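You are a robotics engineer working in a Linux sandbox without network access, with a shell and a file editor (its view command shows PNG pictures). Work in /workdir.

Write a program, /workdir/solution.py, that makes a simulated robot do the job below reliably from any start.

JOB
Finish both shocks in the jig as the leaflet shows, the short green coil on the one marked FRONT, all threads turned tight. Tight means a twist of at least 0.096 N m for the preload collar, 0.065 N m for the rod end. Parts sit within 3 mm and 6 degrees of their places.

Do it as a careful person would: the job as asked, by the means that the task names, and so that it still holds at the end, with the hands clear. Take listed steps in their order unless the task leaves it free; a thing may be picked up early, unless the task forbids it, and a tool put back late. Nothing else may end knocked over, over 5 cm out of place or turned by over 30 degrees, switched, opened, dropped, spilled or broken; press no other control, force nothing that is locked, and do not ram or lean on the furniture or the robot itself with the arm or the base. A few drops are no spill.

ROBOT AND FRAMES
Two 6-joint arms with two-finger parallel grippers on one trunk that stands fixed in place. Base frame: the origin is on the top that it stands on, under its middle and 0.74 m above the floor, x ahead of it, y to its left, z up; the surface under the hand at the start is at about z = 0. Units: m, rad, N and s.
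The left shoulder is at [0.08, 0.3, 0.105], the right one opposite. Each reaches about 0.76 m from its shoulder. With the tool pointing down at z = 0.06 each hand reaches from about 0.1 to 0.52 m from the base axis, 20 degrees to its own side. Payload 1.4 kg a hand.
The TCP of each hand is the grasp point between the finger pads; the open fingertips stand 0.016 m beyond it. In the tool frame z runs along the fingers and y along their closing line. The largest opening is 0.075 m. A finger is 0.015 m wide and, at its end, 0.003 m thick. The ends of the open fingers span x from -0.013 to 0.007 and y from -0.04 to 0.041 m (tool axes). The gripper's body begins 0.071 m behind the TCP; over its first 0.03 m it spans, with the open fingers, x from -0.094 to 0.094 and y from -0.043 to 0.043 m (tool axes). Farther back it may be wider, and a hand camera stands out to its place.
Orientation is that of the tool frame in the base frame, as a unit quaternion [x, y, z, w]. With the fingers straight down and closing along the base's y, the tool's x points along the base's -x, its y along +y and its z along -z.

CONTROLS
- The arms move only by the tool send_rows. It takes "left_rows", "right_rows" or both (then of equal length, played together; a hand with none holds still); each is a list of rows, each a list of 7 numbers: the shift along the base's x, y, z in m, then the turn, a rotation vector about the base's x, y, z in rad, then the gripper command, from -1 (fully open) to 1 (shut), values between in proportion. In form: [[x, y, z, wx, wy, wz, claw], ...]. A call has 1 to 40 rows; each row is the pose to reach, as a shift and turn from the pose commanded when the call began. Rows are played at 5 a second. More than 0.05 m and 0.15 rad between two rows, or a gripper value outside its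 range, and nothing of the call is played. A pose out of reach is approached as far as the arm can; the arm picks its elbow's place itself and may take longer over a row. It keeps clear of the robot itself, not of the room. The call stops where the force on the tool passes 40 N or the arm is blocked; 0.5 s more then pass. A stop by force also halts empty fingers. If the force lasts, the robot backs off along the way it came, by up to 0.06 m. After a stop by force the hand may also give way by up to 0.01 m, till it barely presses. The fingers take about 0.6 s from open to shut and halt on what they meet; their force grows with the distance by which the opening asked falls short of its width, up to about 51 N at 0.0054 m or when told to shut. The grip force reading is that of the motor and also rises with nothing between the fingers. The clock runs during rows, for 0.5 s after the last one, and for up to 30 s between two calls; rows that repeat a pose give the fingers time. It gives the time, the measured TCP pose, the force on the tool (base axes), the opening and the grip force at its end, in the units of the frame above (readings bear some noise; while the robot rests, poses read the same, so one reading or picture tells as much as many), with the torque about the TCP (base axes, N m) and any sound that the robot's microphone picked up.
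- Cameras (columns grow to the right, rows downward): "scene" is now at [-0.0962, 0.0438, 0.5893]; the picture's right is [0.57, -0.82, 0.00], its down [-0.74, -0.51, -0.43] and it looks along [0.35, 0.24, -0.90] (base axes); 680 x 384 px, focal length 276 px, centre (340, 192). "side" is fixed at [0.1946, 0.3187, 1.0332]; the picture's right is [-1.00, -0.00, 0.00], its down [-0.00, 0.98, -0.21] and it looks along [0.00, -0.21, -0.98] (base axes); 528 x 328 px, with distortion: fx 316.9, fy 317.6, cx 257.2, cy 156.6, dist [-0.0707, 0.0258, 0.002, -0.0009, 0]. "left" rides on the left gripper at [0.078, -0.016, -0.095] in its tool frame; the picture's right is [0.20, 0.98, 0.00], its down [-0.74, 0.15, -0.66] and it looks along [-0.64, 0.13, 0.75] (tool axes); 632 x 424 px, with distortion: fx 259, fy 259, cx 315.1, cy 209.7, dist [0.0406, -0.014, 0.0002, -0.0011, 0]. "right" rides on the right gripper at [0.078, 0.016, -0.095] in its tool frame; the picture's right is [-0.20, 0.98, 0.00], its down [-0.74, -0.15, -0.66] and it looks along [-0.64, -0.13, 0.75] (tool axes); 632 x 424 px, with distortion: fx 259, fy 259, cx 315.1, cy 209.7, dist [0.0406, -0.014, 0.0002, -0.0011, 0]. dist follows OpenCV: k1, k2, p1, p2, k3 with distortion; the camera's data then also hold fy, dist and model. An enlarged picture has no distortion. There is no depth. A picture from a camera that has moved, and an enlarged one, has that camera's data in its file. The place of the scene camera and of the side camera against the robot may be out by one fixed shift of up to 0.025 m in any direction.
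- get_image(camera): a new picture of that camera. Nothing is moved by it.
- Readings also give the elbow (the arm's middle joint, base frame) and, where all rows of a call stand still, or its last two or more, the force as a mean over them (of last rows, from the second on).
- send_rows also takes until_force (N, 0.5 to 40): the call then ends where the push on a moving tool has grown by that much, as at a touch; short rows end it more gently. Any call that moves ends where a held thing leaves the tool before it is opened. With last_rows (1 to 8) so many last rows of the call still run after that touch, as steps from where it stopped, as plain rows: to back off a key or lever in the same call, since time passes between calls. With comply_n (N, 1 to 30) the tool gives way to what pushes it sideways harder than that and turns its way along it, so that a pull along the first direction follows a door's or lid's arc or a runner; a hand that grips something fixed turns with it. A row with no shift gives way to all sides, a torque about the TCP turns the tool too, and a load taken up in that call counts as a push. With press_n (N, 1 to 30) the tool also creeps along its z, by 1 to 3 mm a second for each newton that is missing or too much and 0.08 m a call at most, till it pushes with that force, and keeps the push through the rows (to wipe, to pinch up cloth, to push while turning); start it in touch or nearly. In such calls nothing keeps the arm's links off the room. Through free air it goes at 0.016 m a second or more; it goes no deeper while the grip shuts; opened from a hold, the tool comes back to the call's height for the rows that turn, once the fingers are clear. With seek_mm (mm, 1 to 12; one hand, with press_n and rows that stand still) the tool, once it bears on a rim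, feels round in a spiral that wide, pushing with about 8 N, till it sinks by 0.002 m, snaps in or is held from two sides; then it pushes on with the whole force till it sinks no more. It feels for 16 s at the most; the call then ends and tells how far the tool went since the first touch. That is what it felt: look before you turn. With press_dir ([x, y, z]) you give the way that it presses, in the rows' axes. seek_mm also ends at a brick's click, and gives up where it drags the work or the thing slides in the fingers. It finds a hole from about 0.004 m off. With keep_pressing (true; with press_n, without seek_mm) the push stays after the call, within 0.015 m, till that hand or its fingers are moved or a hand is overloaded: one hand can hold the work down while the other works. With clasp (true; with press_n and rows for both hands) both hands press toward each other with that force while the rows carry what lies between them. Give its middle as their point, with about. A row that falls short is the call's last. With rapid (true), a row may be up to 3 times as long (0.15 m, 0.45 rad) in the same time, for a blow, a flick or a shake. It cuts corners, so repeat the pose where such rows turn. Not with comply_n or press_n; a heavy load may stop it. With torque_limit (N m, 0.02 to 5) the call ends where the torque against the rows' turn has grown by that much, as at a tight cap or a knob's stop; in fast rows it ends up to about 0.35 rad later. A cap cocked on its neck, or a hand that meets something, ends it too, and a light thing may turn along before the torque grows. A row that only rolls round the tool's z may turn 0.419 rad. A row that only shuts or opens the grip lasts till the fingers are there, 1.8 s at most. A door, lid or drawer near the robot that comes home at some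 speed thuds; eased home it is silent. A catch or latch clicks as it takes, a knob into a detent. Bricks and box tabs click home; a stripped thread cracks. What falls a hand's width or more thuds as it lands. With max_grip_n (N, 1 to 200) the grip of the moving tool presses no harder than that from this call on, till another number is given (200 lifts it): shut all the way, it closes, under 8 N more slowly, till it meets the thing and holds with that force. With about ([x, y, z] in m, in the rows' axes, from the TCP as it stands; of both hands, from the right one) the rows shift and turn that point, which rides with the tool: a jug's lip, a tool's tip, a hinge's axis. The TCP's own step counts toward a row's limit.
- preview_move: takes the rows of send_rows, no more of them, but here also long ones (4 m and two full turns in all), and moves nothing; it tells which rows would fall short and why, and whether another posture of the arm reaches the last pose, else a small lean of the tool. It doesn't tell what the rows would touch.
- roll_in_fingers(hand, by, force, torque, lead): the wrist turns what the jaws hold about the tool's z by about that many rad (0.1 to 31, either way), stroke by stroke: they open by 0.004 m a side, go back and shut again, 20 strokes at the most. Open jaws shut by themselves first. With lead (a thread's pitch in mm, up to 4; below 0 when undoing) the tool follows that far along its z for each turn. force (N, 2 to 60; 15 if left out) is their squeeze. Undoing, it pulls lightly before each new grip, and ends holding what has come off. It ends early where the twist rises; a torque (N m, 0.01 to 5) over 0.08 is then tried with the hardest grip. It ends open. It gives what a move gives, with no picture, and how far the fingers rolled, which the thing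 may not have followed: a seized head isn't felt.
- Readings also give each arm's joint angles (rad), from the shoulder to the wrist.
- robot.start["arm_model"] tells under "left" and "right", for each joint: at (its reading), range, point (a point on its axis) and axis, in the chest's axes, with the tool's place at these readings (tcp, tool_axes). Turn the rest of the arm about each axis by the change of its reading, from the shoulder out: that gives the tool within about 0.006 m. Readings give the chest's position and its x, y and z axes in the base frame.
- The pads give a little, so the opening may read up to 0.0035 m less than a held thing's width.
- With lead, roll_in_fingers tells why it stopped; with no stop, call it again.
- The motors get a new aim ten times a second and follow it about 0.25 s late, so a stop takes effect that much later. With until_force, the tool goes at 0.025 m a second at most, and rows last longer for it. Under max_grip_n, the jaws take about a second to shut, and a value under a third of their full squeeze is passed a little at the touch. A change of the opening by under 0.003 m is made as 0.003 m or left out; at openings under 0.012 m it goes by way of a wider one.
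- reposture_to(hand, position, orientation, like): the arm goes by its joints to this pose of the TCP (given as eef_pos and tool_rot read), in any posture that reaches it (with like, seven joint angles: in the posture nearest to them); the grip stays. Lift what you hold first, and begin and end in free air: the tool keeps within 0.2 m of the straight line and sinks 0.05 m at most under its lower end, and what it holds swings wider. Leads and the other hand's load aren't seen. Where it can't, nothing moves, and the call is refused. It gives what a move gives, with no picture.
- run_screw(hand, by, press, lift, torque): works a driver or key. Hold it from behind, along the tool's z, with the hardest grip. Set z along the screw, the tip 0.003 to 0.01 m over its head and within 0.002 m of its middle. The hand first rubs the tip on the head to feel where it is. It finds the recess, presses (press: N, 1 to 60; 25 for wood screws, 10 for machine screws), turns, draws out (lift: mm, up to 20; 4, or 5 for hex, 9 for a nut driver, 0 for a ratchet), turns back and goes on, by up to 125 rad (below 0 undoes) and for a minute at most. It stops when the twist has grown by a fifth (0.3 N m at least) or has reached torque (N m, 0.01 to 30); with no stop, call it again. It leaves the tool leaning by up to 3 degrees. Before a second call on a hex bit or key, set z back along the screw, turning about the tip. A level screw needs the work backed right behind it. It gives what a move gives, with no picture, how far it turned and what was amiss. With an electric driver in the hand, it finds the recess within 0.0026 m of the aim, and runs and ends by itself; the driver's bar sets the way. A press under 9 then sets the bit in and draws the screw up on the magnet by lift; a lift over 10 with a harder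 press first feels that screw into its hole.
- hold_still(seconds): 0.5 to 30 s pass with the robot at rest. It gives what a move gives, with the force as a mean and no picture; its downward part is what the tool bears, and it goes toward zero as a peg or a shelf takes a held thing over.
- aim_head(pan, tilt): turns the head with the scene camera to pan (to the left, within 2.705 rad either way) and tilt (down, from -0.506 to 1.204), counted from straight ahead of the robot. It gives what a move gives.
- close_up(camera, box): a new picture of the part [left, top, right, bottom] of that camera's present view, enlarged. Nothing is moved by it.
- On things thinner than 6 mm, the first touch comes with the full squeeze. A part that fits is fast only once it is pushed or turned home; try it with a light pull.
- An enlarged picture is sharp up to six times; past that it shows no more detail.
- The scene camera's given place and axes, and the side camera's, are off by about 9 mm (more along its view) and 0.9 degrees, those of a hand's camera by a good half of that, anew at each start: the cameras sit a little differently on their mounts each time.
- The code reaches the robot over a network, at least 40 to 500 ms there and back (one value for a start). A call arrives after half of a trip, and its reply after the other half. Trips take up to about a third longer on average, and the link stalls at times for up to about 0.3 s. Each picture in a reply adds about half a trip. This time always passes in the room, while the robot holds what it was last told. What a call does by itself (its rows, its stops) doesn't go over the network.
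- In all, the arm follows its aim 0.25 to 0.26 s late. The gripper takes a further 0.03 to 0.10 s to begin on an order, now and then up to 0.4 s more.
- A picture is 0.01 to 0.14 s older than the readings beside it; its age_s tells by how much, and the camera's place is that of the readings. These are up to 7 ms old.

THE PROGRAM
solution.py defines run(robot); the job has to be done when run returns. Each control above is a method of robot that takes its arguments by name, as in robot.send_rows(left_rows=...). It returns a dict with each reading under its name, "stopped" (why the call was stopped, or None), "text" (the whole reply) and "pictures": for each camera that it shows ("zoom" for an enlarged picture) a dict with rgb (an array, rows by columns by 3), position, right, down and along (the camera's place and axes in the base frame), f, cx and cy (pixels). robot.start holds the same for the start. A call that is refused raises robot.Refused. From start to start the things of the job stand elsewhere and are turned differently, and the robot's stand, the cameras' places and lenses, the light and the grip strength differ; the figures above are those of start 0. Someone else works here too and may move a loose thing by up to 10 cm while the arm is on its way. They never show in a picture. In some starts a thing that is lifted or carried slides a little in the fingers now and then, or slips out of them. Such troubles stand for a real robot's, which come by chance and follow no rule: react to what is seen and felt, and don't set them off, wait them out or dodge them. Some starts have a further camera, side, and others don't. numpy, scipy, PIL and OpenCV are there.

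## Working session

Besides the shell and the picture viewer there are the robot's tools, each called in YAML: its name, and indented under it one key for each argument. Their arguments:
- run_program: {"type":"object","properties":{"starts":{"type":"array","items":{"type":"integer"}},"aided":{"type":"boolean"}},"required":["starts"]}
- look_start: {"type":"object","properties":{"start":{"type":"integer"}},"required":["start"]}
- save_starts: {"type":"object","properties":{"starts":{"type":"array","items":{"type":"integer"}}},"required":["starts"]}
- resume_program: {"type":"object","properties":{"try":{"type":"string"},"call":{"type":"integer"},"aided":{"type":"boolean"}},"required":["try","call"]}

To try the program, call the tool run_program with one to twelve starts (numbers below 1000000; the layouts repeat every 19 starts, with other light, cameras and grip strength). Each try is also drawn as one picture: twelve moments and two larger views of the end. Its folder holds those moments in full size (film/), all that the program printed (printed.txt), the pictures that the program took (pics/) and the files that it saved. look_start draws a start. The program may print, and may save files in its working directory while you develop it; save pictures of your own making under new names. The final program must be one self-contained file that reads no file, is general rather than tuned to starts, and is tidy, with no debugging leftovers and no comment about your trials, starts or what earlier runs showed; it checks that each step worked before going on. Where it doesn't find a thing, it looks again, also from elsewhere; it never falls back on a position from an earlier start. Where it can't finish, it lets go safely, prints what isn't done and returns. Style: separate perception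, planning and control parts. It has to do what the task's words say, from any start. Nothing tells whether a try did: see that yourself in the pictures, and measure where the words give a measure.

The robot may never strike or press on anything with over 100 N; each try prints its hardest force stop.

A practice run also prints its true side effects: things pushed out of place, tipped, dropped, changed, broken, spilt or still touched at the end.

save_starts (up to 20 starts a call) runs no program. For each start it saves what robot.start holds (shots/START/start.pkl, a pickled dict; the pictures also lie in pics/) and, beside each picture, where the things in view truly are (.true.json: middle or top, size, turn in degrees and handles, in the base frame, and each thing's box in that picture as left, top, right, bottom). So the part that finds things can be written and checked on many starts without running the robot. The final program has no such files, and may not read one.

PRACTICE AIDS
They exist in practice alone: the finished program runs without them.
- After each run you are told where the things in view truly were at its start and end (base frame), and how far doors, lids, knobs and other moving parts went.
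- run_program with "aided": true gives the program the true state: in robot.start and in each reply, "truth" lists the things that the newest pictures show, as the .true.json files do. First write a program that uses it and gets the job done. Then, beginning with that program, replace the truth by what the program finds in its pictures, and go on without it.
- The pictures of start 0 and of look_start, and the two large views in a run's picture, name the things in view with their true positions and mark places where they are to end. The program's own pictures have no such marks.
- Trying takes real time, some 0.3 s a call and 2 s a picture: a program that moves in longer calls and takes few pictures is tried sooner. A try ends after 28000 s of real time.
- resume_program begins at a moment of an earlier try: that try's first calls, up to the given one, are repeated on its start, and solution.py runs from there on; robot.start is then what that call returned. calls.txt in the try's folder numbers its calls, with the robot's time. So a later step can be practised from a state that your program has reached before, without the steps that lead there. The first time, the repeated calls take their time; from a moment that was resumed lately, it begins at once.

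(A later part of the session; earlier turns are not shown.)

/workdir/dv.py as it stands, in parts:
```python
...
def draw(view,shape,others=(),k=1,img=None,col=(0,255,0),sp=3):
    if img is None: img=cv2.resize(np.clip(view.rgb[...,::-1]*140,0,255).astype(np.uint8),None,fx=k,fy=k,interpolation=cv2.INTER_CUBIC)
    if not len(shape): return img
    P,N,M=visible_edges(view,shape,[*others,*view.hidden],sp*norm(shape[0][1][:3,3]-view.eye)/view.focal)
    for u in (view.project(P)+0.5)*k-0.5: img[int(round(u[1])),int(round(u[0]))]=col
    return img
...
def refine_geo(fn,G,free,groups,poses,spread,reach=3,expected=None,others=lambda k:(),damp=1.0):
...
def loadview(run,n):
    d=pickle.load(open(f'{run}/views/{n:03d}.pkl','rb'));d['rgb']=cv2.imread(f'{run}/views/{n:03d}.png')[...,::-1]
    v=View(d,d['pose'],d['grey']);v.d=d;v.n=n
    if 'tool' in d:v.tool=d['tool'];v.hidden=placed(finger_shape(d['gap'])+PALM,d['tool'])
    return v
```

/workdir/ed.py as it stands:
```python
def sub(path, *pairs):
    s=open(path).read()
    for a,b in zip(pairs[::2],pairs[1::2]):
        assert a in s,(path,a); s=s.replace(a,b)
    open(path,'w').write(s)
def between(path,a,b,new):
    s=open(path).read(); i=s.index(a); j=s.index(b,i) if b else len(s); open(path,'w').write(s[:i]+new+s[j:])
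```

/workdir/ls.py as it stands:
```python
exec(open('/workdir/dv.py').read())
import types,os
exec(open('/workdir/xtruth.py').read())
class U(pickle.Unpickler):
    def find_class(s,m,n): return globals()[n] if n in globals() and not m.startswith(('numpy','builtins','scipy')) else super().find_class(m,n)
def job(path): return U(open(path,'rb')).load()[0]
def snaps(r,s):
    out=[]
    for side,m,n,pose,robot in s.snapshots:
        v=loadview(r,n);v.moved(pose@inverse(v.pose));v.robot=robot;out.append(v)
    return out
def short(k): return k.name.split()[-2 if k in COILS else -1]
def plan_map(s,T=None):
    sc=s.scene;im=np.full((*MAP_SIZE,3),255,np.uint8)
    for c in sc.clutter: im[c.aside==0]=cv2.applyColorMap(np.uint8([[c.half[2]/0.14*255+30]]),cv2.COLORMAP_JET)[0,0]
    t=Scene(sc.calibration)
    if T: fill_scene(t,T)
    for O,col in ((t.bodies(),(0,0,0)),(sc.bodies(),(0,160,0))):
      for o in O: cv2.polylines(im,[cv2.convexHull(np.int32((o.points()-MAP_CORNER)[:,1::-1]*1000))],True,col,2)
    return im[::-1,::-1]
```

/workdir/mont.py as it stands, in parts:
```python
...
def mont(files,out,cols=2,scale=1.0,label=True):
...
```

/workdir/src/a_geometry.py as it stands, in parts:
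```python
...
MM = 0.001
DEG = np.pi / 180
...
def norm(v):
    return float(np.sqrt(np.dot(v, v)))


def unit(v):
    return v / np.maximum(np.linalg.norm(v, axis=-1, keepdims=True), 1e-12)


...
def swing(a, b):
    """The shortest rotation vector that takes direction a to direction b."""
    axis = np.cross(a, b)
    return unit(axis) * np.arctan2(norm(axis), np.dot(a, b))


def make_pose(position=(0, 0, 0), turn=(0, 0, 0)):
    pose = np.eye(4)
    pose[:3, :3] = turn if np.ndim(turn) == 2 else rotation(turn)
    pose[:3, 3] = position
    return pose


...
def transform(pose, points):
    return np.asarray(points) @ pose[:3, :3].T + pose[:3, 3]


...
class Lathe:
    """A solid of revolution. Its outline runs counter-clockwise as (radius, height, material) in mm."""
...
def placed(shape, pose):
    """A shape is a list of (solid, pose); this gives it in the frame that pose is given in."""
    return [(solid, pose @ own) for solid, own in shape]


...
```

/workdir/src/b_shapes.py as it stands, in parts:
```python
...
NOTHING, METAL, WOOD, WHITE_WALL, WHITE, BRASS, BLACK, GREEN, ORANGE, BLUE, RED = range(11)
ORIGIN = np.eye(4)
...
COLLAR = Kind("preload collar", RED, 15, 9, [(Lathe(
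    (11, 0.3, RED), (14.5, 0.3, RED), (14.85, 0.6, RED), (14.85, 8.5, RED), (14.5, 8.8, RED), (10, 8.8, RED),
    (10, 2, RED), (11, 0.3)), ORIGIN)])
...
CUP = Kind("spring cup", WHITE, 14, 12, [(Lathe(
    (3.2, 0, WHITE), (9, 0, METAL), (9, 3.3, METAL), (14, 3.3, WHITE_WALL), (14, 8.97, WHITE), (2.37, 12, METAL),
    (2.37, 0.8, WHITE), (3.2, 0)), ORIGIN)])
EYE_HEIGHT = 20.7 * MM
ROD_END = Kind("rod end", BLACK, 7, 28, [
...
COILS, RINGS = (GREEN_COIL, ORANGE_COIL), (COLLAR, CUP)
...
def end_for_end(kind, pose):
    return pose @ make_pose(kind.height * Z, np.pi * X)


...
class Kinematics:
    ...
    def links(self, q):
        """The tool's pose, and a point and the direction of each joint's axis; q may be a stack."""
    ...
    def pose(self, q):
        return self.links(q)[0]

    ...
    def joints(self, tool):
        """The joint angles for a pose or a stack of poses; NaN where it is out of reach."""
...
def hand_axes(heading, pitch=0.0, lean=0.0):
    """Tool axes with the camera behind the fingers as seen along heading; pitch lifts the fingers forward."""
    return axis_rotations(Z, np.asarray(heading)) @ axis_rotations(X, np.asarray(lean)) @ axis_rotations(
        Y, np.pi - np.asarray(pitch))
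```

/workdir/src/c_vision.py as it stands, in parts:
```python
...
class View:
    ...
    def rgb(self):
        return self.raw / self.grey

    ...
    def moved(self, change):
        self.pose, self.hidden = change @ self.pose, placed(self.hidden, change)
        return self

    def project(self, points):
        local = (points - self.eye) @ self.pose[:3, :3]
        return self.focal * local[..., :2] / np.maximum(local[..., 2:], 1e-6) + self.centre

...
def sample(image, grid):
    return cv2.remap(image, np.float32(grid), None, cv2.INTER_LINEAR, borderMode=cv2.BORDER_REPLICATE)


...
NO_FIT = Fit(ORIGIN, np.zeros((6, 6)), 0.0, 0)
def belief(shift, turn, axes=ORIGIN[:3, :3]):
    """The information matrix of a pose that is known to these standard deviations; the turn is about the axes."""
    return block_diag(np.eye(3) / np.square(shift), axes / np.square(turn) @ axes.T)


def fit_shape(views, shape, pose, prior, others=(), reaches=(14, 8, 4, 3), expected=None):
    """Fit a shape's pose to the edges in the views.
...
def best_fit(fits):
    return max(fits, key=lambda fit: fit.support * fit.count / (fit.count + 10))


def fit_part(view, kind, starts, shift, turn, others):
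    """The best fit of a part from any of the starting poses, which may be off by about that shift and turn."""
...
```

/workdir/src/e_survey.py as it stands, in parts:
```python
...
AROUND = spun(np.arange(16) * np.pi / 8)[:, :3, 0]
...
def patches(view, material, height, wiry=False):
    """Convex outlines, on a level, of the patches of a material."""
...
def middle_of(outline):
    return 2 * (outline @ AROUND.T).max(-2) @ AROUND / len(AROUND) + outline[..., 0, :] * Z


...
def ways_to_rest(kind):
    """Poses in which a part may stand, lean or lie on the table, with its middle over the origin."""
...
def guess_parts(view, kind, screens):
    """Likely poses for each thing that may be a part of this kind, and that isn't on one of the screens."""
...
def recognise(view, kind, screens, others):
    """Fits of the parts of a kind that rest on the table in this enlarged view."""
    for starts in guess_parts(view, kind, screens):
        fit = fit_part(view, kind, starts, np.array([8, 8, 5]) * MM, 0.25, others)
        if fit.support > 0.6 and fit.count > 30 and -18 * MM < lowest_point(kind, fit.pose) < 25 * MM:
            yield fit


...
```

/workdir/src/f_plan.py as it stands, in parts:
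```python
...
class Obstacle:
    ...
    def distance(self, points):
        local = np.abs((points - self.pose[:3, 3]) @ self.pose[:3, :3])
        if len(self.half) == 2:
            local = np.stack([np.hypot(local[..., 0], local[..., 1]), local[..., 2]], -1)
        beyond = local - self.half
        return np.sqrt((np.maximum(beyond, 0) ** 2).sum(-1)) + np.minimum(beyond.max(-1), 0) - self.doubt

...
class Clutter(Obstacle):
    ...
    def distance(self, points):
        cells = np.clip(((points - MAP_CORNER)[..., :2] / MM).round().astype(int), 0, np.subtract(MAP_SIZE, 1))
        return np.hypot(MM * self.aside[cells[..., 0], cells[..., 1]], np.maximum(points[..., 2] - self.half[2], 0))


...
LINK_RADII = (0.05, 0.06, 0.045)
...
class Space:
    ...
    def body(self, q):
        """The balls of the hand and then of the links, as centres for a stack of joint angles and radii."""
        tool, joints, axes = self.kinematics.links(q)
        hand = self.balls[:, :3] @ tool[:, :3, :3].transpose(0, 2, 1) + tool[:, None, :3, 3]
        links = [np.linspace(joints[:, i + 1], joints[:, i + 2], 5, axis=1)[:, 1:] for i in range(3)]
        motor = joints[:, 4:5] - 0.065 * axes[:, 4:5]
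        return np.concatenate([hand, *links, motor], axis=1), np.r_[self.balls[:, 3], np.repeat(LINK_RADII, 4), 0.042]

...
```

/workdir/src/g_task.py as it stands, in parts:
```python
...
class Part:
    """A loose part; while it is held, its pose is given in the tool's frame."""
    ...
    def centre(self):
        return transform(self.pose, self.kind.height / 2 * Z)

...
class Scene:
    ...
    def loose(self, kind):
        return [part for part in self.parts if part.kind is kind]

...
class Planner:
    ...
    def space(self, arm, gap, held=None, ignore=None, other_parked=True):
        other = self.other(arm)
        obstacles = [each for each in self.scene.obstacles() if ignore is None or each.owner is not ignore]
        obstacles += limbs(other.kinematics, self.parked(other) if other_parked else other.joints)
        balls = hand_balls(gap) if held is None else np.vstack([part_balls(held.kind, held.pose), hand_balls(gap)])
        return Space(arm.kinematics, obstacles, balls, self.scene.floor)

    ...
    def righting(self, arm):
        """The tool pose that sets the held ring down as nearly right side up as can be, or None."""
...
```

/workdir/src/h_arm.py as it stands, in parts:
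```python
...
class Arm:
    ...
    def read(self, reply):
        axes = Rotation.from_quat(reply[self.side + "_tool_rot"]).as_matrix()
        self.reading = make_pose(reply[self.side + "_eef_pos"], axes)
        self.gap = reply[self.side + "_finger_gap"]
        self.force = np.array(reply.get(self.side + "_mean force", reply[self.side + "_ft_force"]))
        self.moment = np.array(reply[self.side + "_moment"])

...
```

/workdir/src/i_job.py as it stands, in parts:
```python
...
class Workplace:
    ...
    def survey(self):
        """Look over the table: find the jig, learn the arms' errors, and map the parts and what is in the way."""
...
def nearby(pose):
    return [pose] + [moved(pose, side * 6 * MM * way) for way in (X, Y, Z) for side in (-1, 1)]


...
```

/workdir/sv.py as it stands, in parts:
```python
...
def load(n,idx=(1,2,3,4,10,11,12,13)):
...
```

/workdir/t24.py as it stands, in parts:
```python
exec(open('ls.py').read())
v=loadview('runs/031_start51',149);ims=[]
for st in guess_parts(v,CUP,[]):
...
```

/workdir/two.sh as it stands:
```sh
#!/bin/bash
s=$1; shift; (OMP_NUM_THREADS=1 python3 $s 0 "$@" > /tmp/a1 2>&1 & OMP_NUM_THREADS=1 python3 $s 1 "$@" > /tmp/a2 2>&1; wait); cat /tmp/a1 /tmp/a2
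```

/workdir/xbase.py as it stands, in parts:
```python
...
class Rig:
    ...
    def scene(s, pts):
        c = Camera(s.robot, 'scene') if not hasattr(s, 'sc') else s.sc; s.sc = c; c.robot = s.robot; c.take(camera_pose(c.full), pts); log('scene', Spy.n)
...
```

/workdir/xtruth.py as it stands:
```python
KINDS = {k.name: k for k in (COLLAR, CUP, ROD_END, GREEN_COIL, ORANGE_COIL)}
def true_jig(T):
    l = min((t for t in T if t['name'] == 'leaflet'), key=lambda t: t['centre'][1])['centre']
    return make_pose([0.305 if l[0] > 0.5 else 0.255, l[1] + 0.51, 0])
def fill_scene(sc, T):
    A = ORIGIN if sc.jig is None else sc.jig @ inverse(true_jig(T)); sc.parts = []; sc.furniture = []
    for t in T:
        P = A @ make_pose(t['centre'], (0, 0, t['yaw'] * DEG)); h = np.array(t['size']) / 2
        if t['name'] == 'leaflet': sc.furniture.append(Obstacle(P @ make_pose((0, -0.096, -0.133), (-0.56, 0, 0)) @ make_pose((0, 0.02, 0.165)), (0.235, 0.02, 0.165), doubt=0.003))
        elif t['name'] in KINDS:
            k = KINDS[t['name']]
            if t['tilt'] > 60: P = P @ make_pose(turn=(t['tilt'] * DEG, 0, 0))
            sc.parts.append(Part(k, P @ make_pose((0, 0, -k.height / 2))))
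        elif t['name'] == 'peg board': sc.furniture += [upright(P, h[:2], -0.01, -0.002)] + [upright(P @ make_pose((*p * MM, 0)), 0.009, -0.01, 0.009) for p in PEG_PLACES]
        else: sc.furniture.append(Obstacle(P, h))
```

View /workdir/v/a.png

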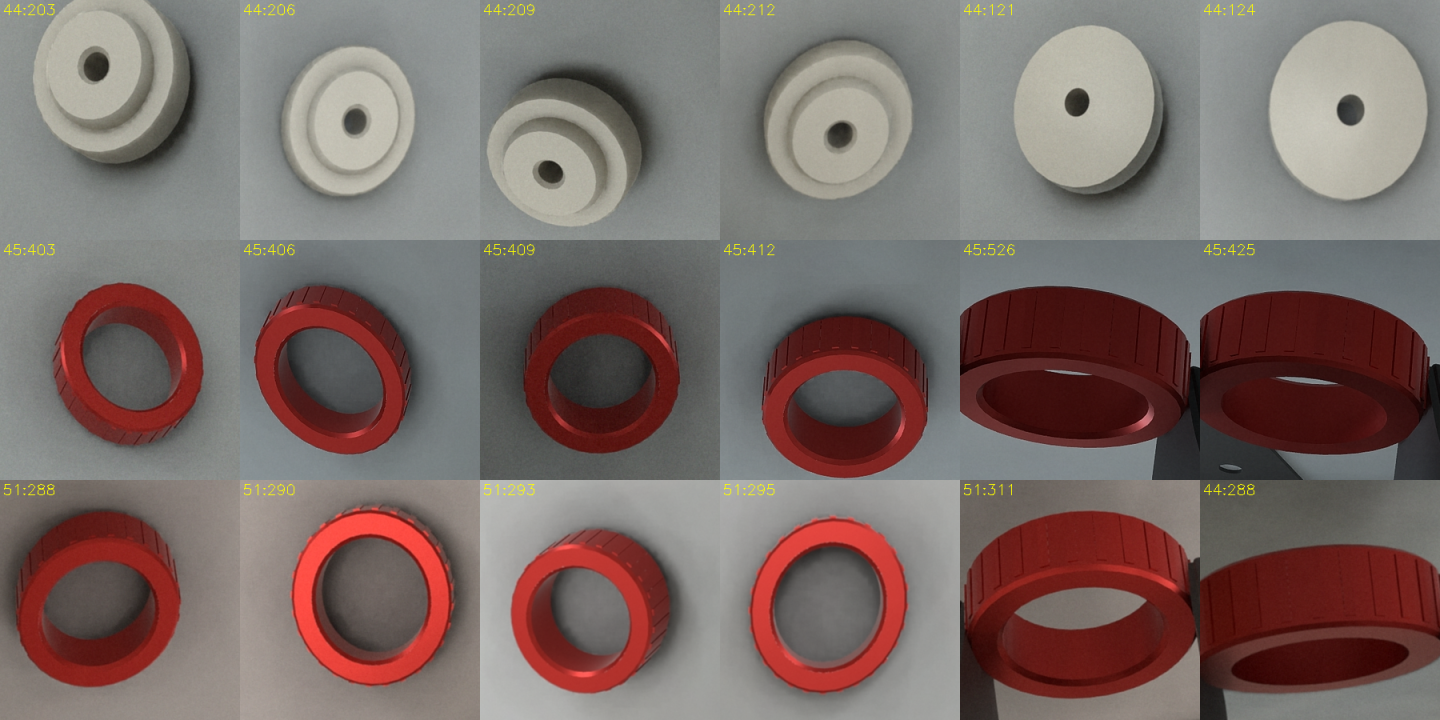

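```bash
cd /workdir; cat > t26.py <<'E'
exec(open('ls.py').read())
import re
INV={('033_start44',n):CUP for n in (203,206,209,212)};INV[('031_start51',149)]=CUP
INV.update({('033_start45',n):COLLAR for n in (401,403,406,409,412,517,519,521,526,529)});INV.update({('033_start51',n):COLLAR for n in (286,288,290,293,295,300,303,305,311,314)})
def both(v,k,P):
    F=[fit_shape([v],k.shape,p,belief(3*MM,0.1),(),(6,3,3)) for p in (P,end_for_end(k,P))]
    cue=0
    if k is CUP:
        Q=F[1].pose;g=cv2.GaussianBlur(v.rgb.mean(2),(0,0),1)
        b=np.array([sample(g,v.project(transform(Q,r*MM*AROUND+z*MM*Z))[None])[0] for r,z in ((7,0),(9.4,3.3),(9.5,0),(12.5,3.3))])
        cue=np.median(b[1:3].min(0)/np.minimum(b[0],b[3]))
    return [F[0].support,F[1].support,F[0].count,F[1].count,cue,abs(unit(v.eye-P[:3,3])@P[:3,2])]
if sys.argv[1]=='0':
  for (r,n),k in INV.items():
    v=loadview('runs/'+r,n);f=f'runs/{r}/views/{n:03d}.fit'
    P=max(pickle.load(open(f,'rb')),key=lambda x:x[2])[1] if os.path.exists(f) else best_fit([NO_FIT,*recognise(v,k,[],[])]).pose
    print(r,n,short(k),P[2,2].round(1),np.array(both(v,k,P if P[2,2]>0 else end_for_end(k,P))))
k=RINGS[int(sys.argv[1])];R=[]
for r in sorted(glob.glob('runs/029_*')+glob.glob('runs/030_*')):
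    for f in sorted(glob.glob(r+'/views/*.fit')):
        name,P,sup=max(pickle.load(open(f,'rb')),key=lambda x:x[2])
        if name==k.name and sup>.55 and P[2,3]<.02 and abs(P[2,2])>.7:
            n=int(f[-7:-4]);R.append(both(loadview(r,n),k,P if P[2,2]>0 else end_for_end(k,P))+[int(r[-2:]),n])
R=np.array(R);print(short(k),len(R));print(np.percentile(R[:,1]-R[:,0],(0,10,50,90,99,100)),np.percentile(R[:,4],(0,1,5,50)));print(R[np.argsort(R[:,0]-R[:,1])[:6]]);print(R[np.argsort(R[:,4])[:4]])
E
./two.sh t26.py
```

```text
033_start44 203 cup 1.0 [0.   0.   0.   0.   1.   0.79]
033_start44 206 cup 1.0 [ 0.71  0.61 95.   89.    0.81  0.96]
033_start44 209 cup 1.0 [0.   0.   0.   0.   1.   0.66]
033_start44 212 cup -1.0 [ 0.43  0.6  48.   73.    0.92  0.99]
031_start51 149 cup 1.0 [  0.74   0.76 126.   141.     0.94   0.88]
033_start45 401 collar -1.0 [  0.56   0.69 110.   140.     0.     0.8 ]
033_start45 403 collar -1.0 [  0.64   0.75 118.   142.     0.     0.91]
033_start45 406 collar -1.0 [  0.68   0.8  114.   140.     0.     0.89]
033_start45 409 collar -1.0 [  0.61   0.76 121.   154.     0.     0.83]
033_start45 412 collar -1.0 [  0.63   0.85 137.   194.     0.     0.74]
033_start45 517 collar 1.0 [  0.73   0.85 194.   232.     0.     0.62]
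033_start45 519 collar 1.0 [  0.71   0.84 199.   241.     0.     0.59]
033_start45 521 collar 1.0 [  0.82   0.77 217.   214.     0.     0.53]
033_start45 526 collar 1.0 [  0.83   0.8  196.   198.     0.     0.44]
033_start45 529 collar 1.0 [  0.82   0.79 197.   195.     0.     0.44]
033_start51 286 collar -1.0 [  0.6    0.75 121.   156.     0.     0.83]
033_start51 288 collar -1.0 [  0.56   0.7  114.   148.     0.     0.82]
033_start51 290 collar 1.0 [0.   0.   0.   0.   0.   0.86]
033_start51 293 collar -1.0 [  0.58   0.73 110.   148.     0.     0.83]
033_start51 295 collar 1.0 [  0.61   0.64 124.   138.     0.     0.99]
033_start51 300 collar 1.0 [  0.62   0.83 154.   216.     0.     0.77]
033_start51 303 collar 1.0 [  0.64   0.87 163.   236.     0.     0.73]
033_start51 305 collar 1.0 [  0.65   0.87 181.   243.     0.     0.67]
033_start51 311 collar 1.0 [  0.67   0.92 193.   277.     0.     0.61]
033_start51 314 collar 1.0 [  0.69   0.89 197.   264.     0.     0.61]
collar 82
[-0.35 -0.21 -0.1  -0.01  0.04  0.06] [0. 0. 0. 0.]
[[  0.56   0.62  86.   107.     0.     1.    41.    74.  ]
 [  0.69   0.73  84.    90.     0.     0.32  46.   205.  ]
 [  0.67   0.69 102.   105.     0.     0.34  44.   146.  ]
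 [  0.67   0.68  94.    97.     0.     0.35  46.   199.  ]
 [  0.7    0.71  89.    91.     0.     0.29  38.   212.  ]
 [  0.72   0.73  91.    93.     0.     0.32  38.   210.  ]]
[[  0.79   0.59 130.    97.     0.     0.69  38.    90.  ]
 [  0.94   0.72 170.   133.     0.     0.58  38.   101.  ]
 [  0.72   0.64 134.   122.     0.     0.83  38.   114.  ]
 [  0.9    0.75 173.   150.     0.     0.62  38.   117.  ]]
cup 71
[-0.77 -0.5  -0.39 -0.19 -0.1  -0.06] [0.68 0.76 0.92 1.  ]
[[  0.71   0.65 126.   125.     0.96   0.64  38.   349.  ]
 [  0.62   0.51 110.    90.     0.68   0.27  40.   413.  ]
 [  0.71   0.57 116.    88.     0.9    0.32  40.   372.  ]
 [  0.76   0.6  122.   102.     0.99   0.54  56.   435.  ]
 [  0.68   0.52 117.   101.     0.81   0.17  40.   415.  ]
 [  0.65   0.46 118.    92.     0.95   0.36  41.   429.  ]]
[[  0.62   0.51 110.    90.     0.68   0.27  40.   413.  ]
 [  0.79   0.57 126.    93.     0.79   0.33  40.   411.  ]
 [  0.68   0.52 117.   101.     0.81   0.17  40.   415.  ]
 [  0.71   0.57 116.    88.     0.9    0.32  40.   372.  ]]
```

```bash
cd /workdir; grep "^  !! 110" runs/033_start45/log.txt | cut -c150-700; ls runs/033_start45/film; cat > t27.py <<'E'
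exec(open('ls.py').read())
s=job('runs/033_start45/survey.pkl');P=s.planner;arm=s.arms[0]
p=min(s.scene.loose(CUP),key=lambda p:p.centre[0]);s.scene.parts.remove(p)
arm.gap=.0267;arm.held=Part(CUP,end_for_end(CUP,make_pose((.0103,-.0014,.0122),swing(Z,np.array([-.69,.01,-.72])))))
T=P.righting(arm);q=arm.kinematics.joints(T);print(T,q);tool,J,A=arm.kinematics.links(q);print(J*1000)
sp=P.space(arm,.04);pts,rad=sp.body(q[None])
for o in sp.obstacles:
    d=o.distance(pts[0])-rad
    if d.min()<.04: print(type(o).__name__,o.pose[:3,3],o.half,round(d.min()*1000),d.argmin()-len(sp.balls),pts[0][d.argmin()])
d=pts[0][:,2]-rad;print(np.c_[sp.balls*1000,d[:len(sp.balls)]*1000][np.argsort(d[:len(sp.balls)])[:40:4]])
E
python3 t27.py
```

```text
 left forearm leant on something, up to 10 N', 'stops so far: 1', 'stopped in row 3 (left hand): the arm was blocked (forearm on something outside); the commanded pose is now the measured one']
00_0s.png
01_35s.png
02_89s.png
03_132s.png
04_184s.png
05_254s.png
06_394s.png
07_548s.png
08_677s.png
09_796s.png
10_984s.png
11_1115s.png
[[ 0.15  0.98  0.1   0.36]
 [ 0.81 -0.18  0.55  0.33]
 [ 0.56  0.   -0.83  0.02]
 [ 0.    0.    0.    1.  ]] [-0.35  0.31  1.9   1.03 -0.59  1.37]
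[[ 60.   300.   105.  ]
 [ 78.78 293.11 105.  ]
 [155.55 264.94 356.02]
 [344.26 195.7  203.65]
 [336.58 198.51 130.12]
 [336.58 198.51 130.12]]
Obstacle [0.35 0.15 0.01] [0.01 0.  ] 38 -27 [0.36 0.21 0.04]
Obstacle [0.27 0.28 0.01] [0.01 0.01] 29 -35 [0.31 0.24 0.02]
[[ -4.49 -21.55  14.5    1.51   1.29]
 [ -1.99 -21.55  14.5    1.51   2.69]
 [-10.92 -22.33   7.     2.08   3.31]
 [  0.5  -21.55  14.5    1.51   4.1 ]
 [-14.55  22.84   2.     2.45   5.12]
 [  2.99 -21.55  14.5    1.51   5.5 ]
 [  0.24 -21.91  11.     1.78   6.58]
 [ -4.58  22.33   7.     2.08   6.97]
 [  2.73 -21.91  11.     1.78   7.98]
 [-25.57  24.18 -11.     3.43   8.7 ]]
```

View /workdir/runs/033_start45/film/03_132s.png

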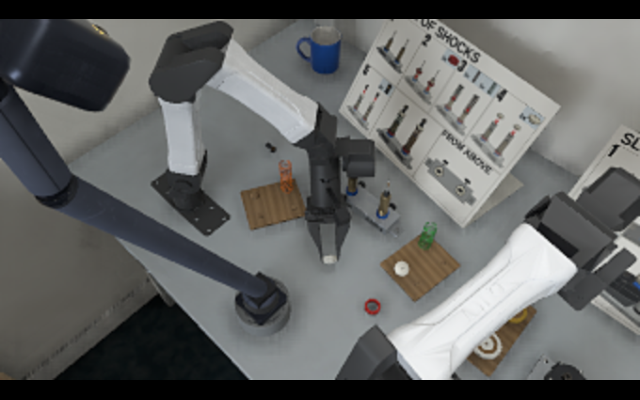

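```bash
cd /workdir; cat >> t27.py <<'E'
print('---')
a=np.array([-.63,-.75,-.18]);h=unit(a*(1,1,0));pitch=-35*DEG
for hd in (np.arctan2(h[1],h[0]),np.arctan2(h[1],h[0])+np.pi):
  T=make_pose((.155,-.028,.025),hand_axes(hd,pitch))
  if (T@arm.held.pose)[:3,2]@a>.9:
    q=arm.kinematics.joints(T);print(T,q);tool,J,A=arm.kinematics.links(q);print(J*1000);pts,rad=sp.body(q[None])
    for o in sp.obstacles:
        d=o.distance(pts[0])-rad
        if d.min()<.04: print(type(o).__name__,o.pose[:3,3],o.half,round(d.min()*1000),d.argmin()-len(sp.balls),pts[0][d.argmin()])
E
python3 t27.py | sed -n '/---/,$p'
```

```text
---
[[-0.53 -0.77 -0.37  0.15]
 [-0.63  0.64 -0.44 -0.03]
 [ 0.57  0.   -0.82  0.03]
 [ 0.    0.    0.    1.  ]] [-0.9   0.22  2.    0.78  0.6  -1.82]
[[ 60.   300.   105.  ]
 [ 72.39 284.3  105.  ]
 [108.87 238.11 362.36]
 [233.08  80.81 209.23]
 [239.51  72.66 135.97]
 [239.51  72.66 135.97]]
Obstacle [0.3  0.02 0.01] [0.02 0.07 0.01] 18 -36 [0.25 0.03 0.02]
Obstacle [0.3  0.02 0.  ] [0.01 0.09 0.  ] 33 -36 [0.25 0.03 0.02]
Obstacle [0.3  0.06 0.04] [0.01 0.04] 27 12 [0.28 0.02 0.15]
Obstacle [0.3  0.06 0.06] [0.   0.06] 3 12 [0.28 0.02 0.15]
Obstacle [ 0.31 -0.03  0.05] [0.01 0.05] 24 12 [0.28 0.02 0.15]
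Obstacle [ 0.31 -0.03  0.07] [0.   0.07] 12 12 [0.28 0.02 0.15]
Clutter [ 0.22 -0.07  0.  ] [0.13 0.3  0.01] 7 -92 [0.2  0.08 0.02]
Clutter [ 0.23 -0.07  0.  ] [0.11 0.29 0.02] 23 -92 [0.2  0.08 0.02]
```

```bash
cd /workdir && python3 - <<'E'
exec(open('ed.py').read())
sub('src/f_plan.py','np.repeat(LINK_RADII, 4), 0.042]','np.repeat(LINK_RADII, 4), 0.053]')
sub('src/b_shapes.py','''    (3.2, 0, WHITE), (9, 0, METAL), (9, 3.3, METAL), (14, 3.3, WHITE_WALL), (14, 8.97, WHITE), (2.37, 12, METAL),
    (2.37, 0.8, WHITE), (3.2, 0)), ORIGIN)])''','''    (3.2, 0, WHITE_WALL), (9, 0, WHITE), (9, 3.3, WHITE), (14, 3.3, WHITE_WALL), (14, 8.97, WHITE), (2.37, 12, METAL),
    (2.37, 0.8, WHITE_WALL), (3.2, 0)), ORIGIN)])''')
E
cat > t28.py <<'E'
exec(open('ls.py').read())
V=[loadview('runs/033_start44',n) for n in (203,206,209,212)]+[loadview('runs/031_start51',149)]
ims=[];PP=[]
for v in V:
    G=list(guess_parts(v,CUP,[]));print(v.n,len(G),[(round(f.support,2),f.pose[2,2].round(1)) for st in G for x in st for f in [fit_part(v,CUP,[x],np.array([8,8,5])*MM,.25,[])]])
    o=max(patches(v,WHITE,5*MM),key=lambda o:-norm(v.project(middle_of(o))-v.size/2));print(np.ptp(o,axis=0)*1000)
    f=fit_part(v,CUP,nearby(moved(ways_to_rest(CUP)[-1],middle_of(o)*(1,1,0))),np.array([8,8,5])*MM,.05,[]);print(f.support);PP.append(f.pose)
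    im=draw(v,placed(CUP.shape,f.pose),sp=2,col=(0,0,255));c=v.project(f.pose[:3,3]).astype(int);ims.append(cv2.getRectSubPix(im,(280,280),tuple(map(float,c))))
mont(ims,'v/a.png',5,1)
def fn(G,v): return [(Lathe((3.2, G['z0'], WHITE_WALL), (G['r'], G['z0'], WHITE), (G['r'], G['z1'], WHITE), (14, G['z1'], WHITE_WALL), (14, 8.97, WHITE), (2.37, 12, METAL),(2.37, G['zc'], WHITE_WALL), (3.2, G['z0'])),ORIGIN)]
G=dict(z0=0,r=9,z1=3.3,zc=.8)
for reach in (8,6,4,3,3): G,PP=refine_geo(fn,G,list(G),[[v] for v in V],PP,[.005]*3+[.02]*3,reach);print(G)
E
python3 t28.py | sed 's/np.float64//g'
```

```text
203 2 [((0.25), (0.9)), ((0.23), (0.0)), ((0.21), (-0.0)), ((0.23), (1.0)), ((0.25), (-1.0)), ((0.05), (-0.1)), ((0.08), (-0.0)), ((0.07), (-0.0)), ((0.09), (1.0)), ((0.07), (-1.0))]
[28. 20.  0.]
0.6654135338345865
206 3 [((0.03), (-0.1)), ((0.01), (0.0)), ((0.04), (0.0)), ((0.06), (1.0)), ((0.01), (-1.0)), ((0.72), (1.0)), ((0.58), (1.0)), ((0.49), (1.0)), ((0.72), (1.0)), ((0.62), (-1.0)), ((0.02), (0.0)), ((0.04), (-0.0)), ((0.02), (0.1)), ((0.04), (1.0)), ((0.0), (-1.0))]
[26. 26.  0.]
0.6798029556650246
209 2 [((0.06), (0.9)), ((0.05), (-0.0)), ((0.08), (0.0)), ((0.08), (1.0)), ((0.07), (-1.0)), ((0.1), (0.0)), ((0.09), (0.9)), ((0.08), (-0.0)), ((0.13), (1.0)), ((0.1), (-1.0))]
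[25. 17.  0.]
0.6846153846153846
212 1 [((0.17), (-0.1)), ((0.22), (-0.0)), ((0.47), (1.0)), ((0.52), (1.0)), ((0.71), (-1.0))]
[26. 22.  0.]
0.7172995780590717
149 1 [((0.75), (1.0)), ((0.75), (1.0)), ((0.72), (1.0)), ((0.75), (1.0)), ((0.73), (-1.0))]
[29. 28.  0.]
0.74
{1: (4, 1.0, 6.57, 6.57), 3: (430, 0.95, -0.07, 0.2), 4: (1100, 0.95, -0.4, 0.46)}
{'z0': -0.556, 'r': 9.162, 'z1': 2.544, 'zc': 0.248}
{1: (4, 0.5, 5.06, 5.06), 3: (435, 0.92, -0.13, 0.45), 4: (1088, 0.95, -0.18, 0.36)}
{'z0': -0.707, 'r': 9.202, 'z1': 2.263, 'zc': 0.072}
{1: (4, 0.25, 4.36, 4.36), 3: (436, 0.89, -0.14, 0.47), 4: (1083, 0.94, -0.11, 0.24)}
{'z0': -0.769, 'r': 9.216, 'z1': 2.167, 'zc': -0.036}
{1: (3, 0.0, nan, nan), 3: (438, 0.85, -0.09, 0.45), 4: (1083, 0.94, -0.06, 0.19)}
{'z0': -0.813, 'r': 9.221, 'z1': 2.123, 'zc': -0.126}
{1: (3, 0.0, nan, nan), 3: (437, 0.86, -0.05, 0.45), 4: (1083, 0.93, -0.05, 0.18)}
{'z0': -0.848, 'r': 9.225, 'z1': 2.094, 'zc': -0.198}
numpy/_core/fromnumeric.py:3860: RuntimeWarning: Mean of empty slice.
  return _methods._mean(a, axis=axis, dtype=dtype,
numpy/_core/_methods.py:144: RuntimeWarning: invalid value encountered in scalar divide
  ret = ret.dtype.type(ret / rcount)
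```

View /workdir/v/a.png

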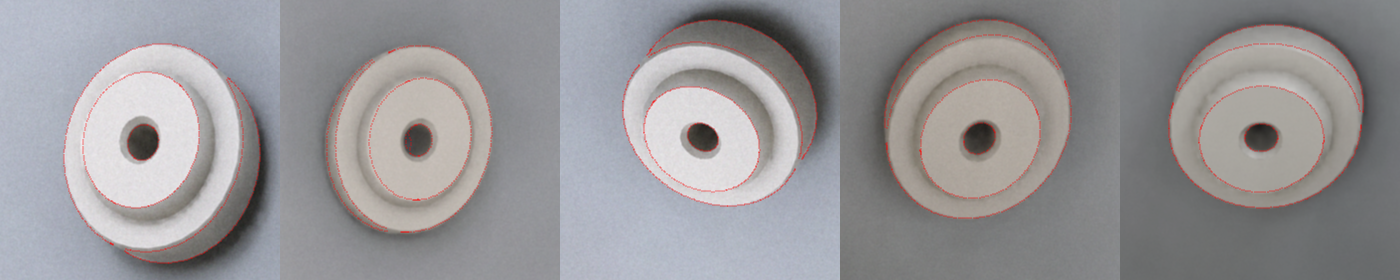

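```bash
cd /workdir && cat > t29.py <<'E'
exec(open('ls.py').read())
import warnings;warnings.simplefilter('ignore')
V=[loadview('runs/033_start44',n) for n in (203,206,209,212)]+[loadview('runs/031_start51',149)];PP=[]
for v in V:
    o=max(patches(v,WHITE,5*MM),key=lambda o:-norm(v.project(middle_of(o))-v.size/2))
    PP.append(fit_part(v,CUP,nearby(moved(ways_to_rest(CUP)[-1],middle_of(o)*(1,1,0))),np.array([8,8,5])*MM,.05,[]).pose)
for r,ns in (('033_start51',(104,108,123)),('033_start45',(106,)),('030_start40',(372,413,415)),('030_start38',(349,)),('030_start56',(435,)),('030_start41',(429,))):
    for n in ns: V.append(loadview('runs/'+r,n));PP.append(max(pickle.load(open(f'runs/{r}/views/{n:03d}.fit','rb')),key=lambda x:x[2])[1])
def fn(G,v): return [(Lathe((3.2, G['z0'], WHITE_WALL), (G['r'], G['z0'], WHITE), (G['r'], G['z1'], WHITE), (14, G['z1'], WHITE_WALL), (G['R'], G['z2'], WHITE), (G['b'], 12, METAL),(G['b'], G['zc'], WHITE_WALL), (3.2, G['z0'])),ORIGIN)]
G=dict(z0=0,r=9,z1=3.3,zc=.8,z2=8.97,R=14,b=2.37)
print([round(float(fit_shape([v],fn(G,v),P,belief(.003,.05),(),(4,3,3)).support),2) for v,P in zip(V,PP)])
for reach in (8,8,6,4,3,3,3): G,PP=refine_geo(fn,G,list(G),[[v] for v in V],PP,[.005]*3+[.02]*3,reach)
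print(G);print([round(float(fit_shape([v],fn(G,v),P,belief(.003,.05),(),(4,3,3)).support),2) for v,P in zip(V,PP)]);print(np.array([P[:3,2] for P in PP]).T)
ims=[]
for v,P in zip(V,PP):
    im=draw(v,placed(fn(G,v),P),sp=3,col=(0,0,255));c=v.project(transform(P,.006*Z));ims.append(cv2.getRectSubPix(im,(380,260),tuple(map(float,c))))
mont(ims[2:14],'v/a.png',4,1)
E
python3 t29.py | tail -7
```

```text
{1: (79, 0.73, -0.49, 0.55), 3: (1099, 0.87, 0.02, 0.21), 4: (3369, 0.85, -0.02, 0.2)}
{1: (79, 0.76, -0.38, 0.44), 3: (1105, 0.87, 0.02, 0.2), 4: (3367, 0.85, -0.02, 0.19)}
{'z0': -0.402, 'r': 9.253, 'z1': 2.71, 'zc': 0.475, 'z2': 8.872, 'R': 14.385, 'b': 2.472}
[0.92, 0.77, 0.93, 0.87, 0.78, 0.85, 0.56, 0.55, 0.7, 0.64, 0.74, 0.78, 0.72, 0.72, 0.67]
[[-0.    0.   -0.    0.   -0.   -0.   -0.   -0.    0.02  0.01  0.01  0.01  0.01  0.01  0.01]
 [-0.    0.01 -0.01  0.01  0.    0.01  0.01  0.    0.02  0.4   0.    0.01  0.   -0.    0.01]
 [-1.   -1.   -1.   -1.   -1.    1.    1.    1.    1.    0.92  1.    1.    1.    1.    1.  ]]
```

View /workdir/v/a.png

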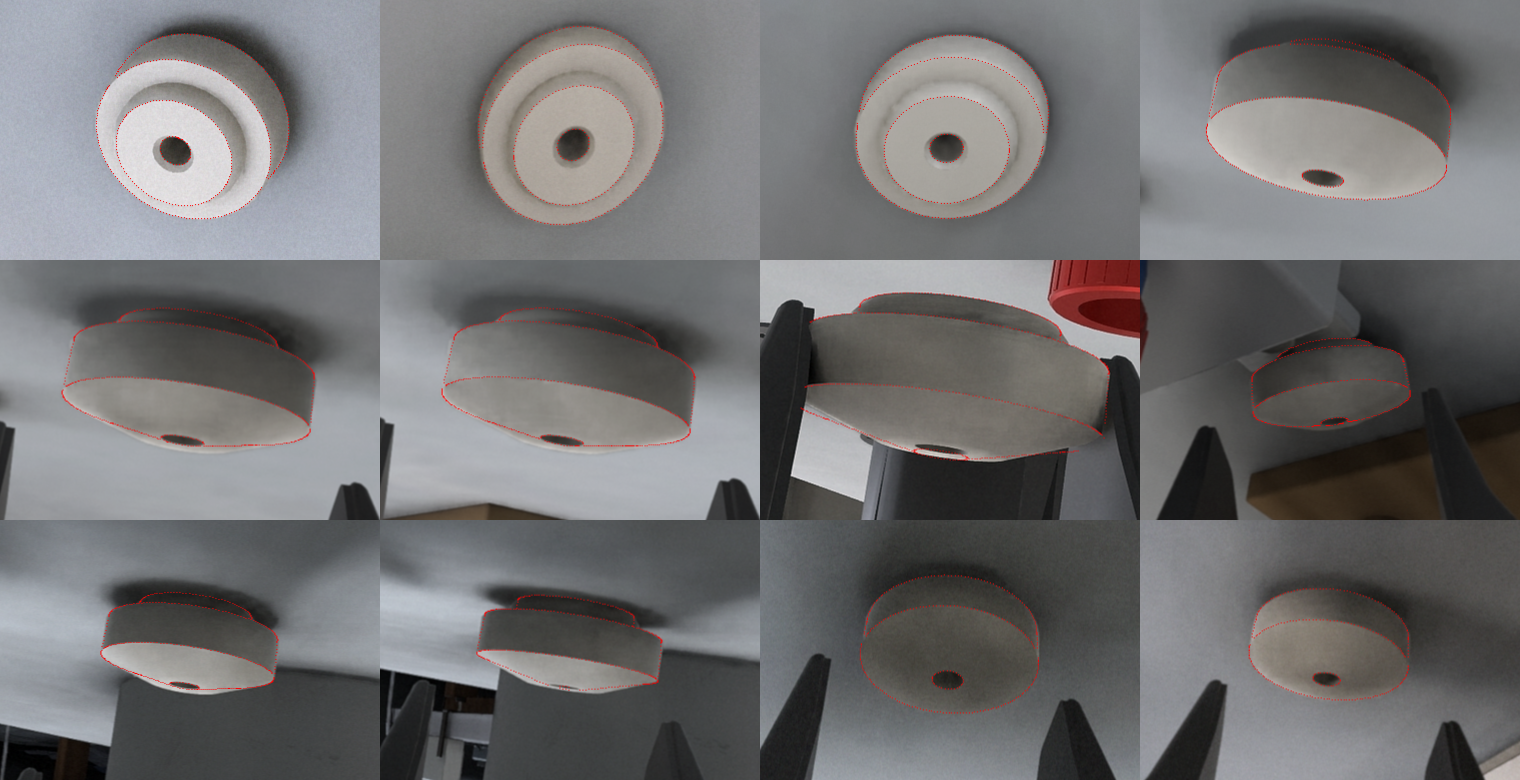

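```bash
cd /workdir && python3 - <<'E'
exec(open('ed.py').read())
between('t29.py','def fn(G,v)','print([round',"""def fn(G,v): return [(Lathe((3.2, G['z0'], WHITE_WALL), (G['r'], G['z0'], METAL), (G['r'], G['z1'], WHITE), (G['R'], G['z1'], WHITE_WALL), (14, G['z3'], WHITE_WALL),(14, G['z2'], WHITE), (G['t'],12,WHITE),(G['b'], 12, METAL),(G['b'], G['zc'], WHITE_WALL), (3.2, G['z0'])),ORIGIN)]
G=dict(z0=0,r=9,z1=3.,z3=3.5,zc=.8,z2=9,R=13.5,b=2.4,t=5)
""")
E
python3 t29.py | sed -n '1p;9,10p'
```

```text
[0.72, 0.58, 0.77, 0.72, 0.65, 0.89, 0.57, 0.6, 0.69, 0.75, 0.88, 0.93, 0.75, 0.77, 0.69]
{'z0': -0.142, 'r': 9.01, 'z1': 2.862, 'z3': 3.353, 'zc': 0.68, 'z2': 8.909, 'R': 13.622, 'b': 2.412, 't': 5.744}
[0.79, 0.6, 0.82, 0.76, 0.67, 0.91, 0.56, 0.69, 0.87, 0.8, 0.96, 0.97, 0.73, 0.75, 0.7]
```

View /workdir/v/a.png

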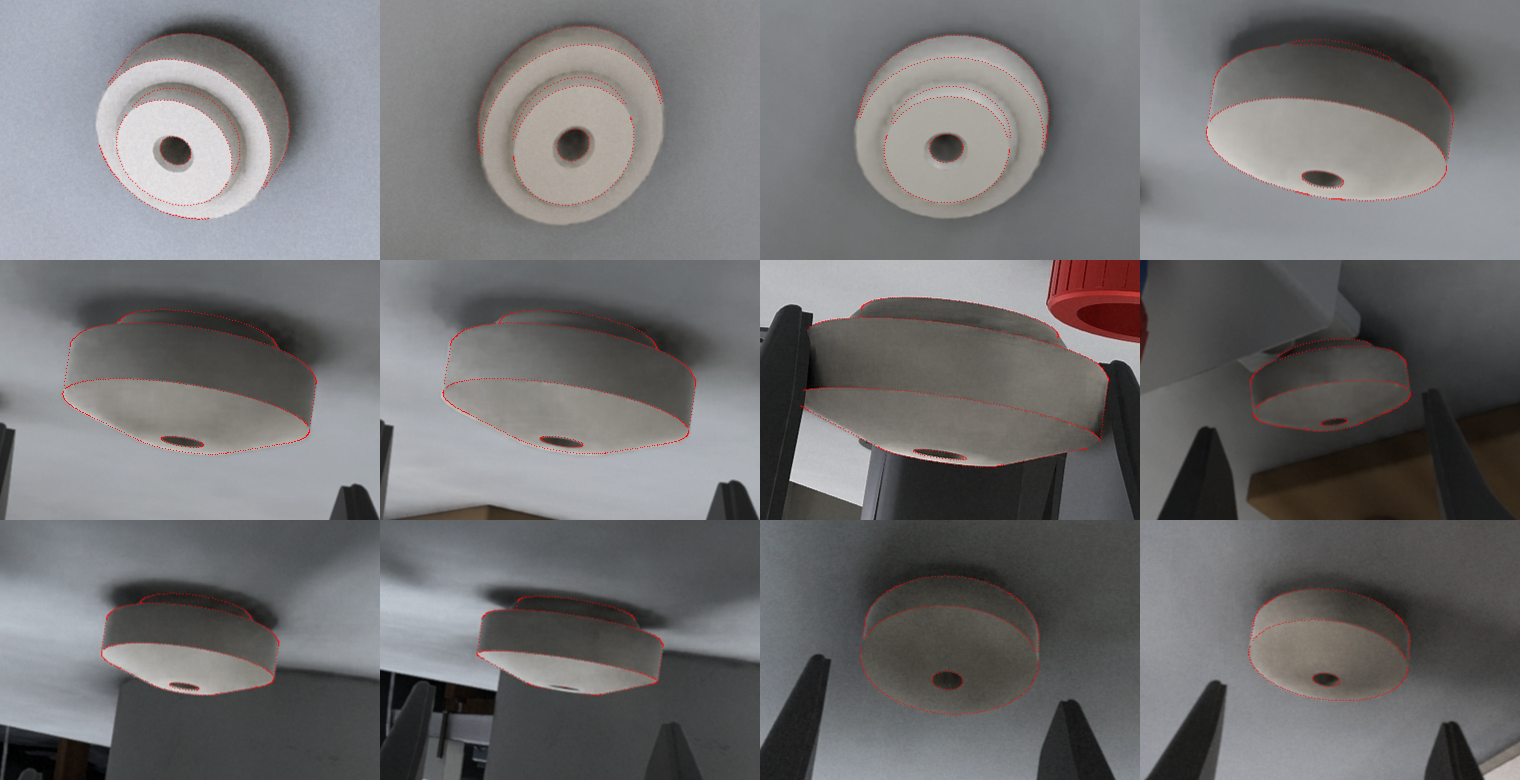

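```bash
cd /workdir && python3 - <<'E'
exec(open('ed.py').read())
between('src/b_shapes.py','    (3.2, 0, WHITE_WALL)','EYE_HEIGHT =','''    (3.2, 0, WHITE_WALL), (9, 0, WHITE), (9, 2.9, WHITE), (13.8, 2.9, WHITE_WALL), (14, 5, WHITE_WALL),
    (14, 8.93, WHITE), (5.8, 12, WHITE), (2.4, 12, METAL), (2.4, 0.75, WHITE_WALL), (3.2, 0)), ORIGIN)])
''')
sub('t26.py',"best_fit([NO_FIT,*recognise(v,k,[],[])]).pose","fit_part(v,k,nearby(moved(ways_to_rest(k)[-1],middle_of(max(patches(v,k.material,5*MM),key=lambda o:-norm(v.project(middle_of(o))-v.size/2)))*(1,1,0))),np.array([8,8,5])*MM,.05,[]).pose",
"  for (r,n),k in INV.items():","  for (r,n),k in list(INV.items())[:5]:",";print(R[np.argsort(R[:,4])[:4]])",";print(np.percentile(R[:,0],(0,5,25,50)));m=(R[:,5]>.55)&(R[:,5]<.95);print(m.sum(),np.percentile((R[:,1]-R[:,0])[m],(50,90,100)))")
E
./two.sh t26.py
```

```text
033_start44 203 cup -1.0 [  0.59   0.85 110.   230.     0.78   0.84]
033_start44 206 cup -1.0 [  0.69   0.77  94.   158.     0.82   0.95]
033_start44 209 cup -1.0 [  0.52   0.89  96.   233.     0.78   0.76]
033_start44 212 cup -1.0 [  0.63   0.94 105.   223.     0.84   0.91]
031_start51 149 cup 1.0 [  0.71   0.81 125.   208.     0.94   0.88]
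collar 82
[-0.35 -0.21 -0.1  -0.01  0.04  0.06] [0. 0. 0. 0.]
[[  0.56   0.62  86.   107.     0.     1.    41.    74.  ]
 [  0.69   0.73  84.    90.     0.     0.32  46.   205.  ]
 [  0.67   0.69 102.   105.     0.     0.34  44.   146.  ]
 [  0.67   0.68  94.    97.     0.     0.35  46.   199.  ]
 [  0.7    0.71  89.    91.     0.     0.29  38.   212.  ]
 [  0.72   0.73  91.    93.     0.     0.32  38.   210.  ]]
[0.56 0.67 0.77 0.89]
49 [-0.12 -0.05 -0.03]
cup 71
[-0.6  -0.49 -0.35 -0.29 -0.23 -0.19] [0.72 0.81 0.95 1.  ]
[[  0.72   0.53 118.   115.     0.99   0.54  56.   435.  ]
 [  0.76   0.51 128.   116.     1.01   0.55  47.   458.  ]
 [  0.76   0.5  151.   105.     0.93   0.32  40.   372.  ]
 [  0.68   0.4  122.    93.     0.98   0.51  38.   379.  ]
 [  0.69   0.41 126.   109.     0.98   0.64  38.   349.  ]
 [  0.7    0.4  155.    96.     0.95   0.36  41.   429.  ]]
[0.68 0.71 0.88 0.93]
32 [-0.4  -0.32 -0.28]
```

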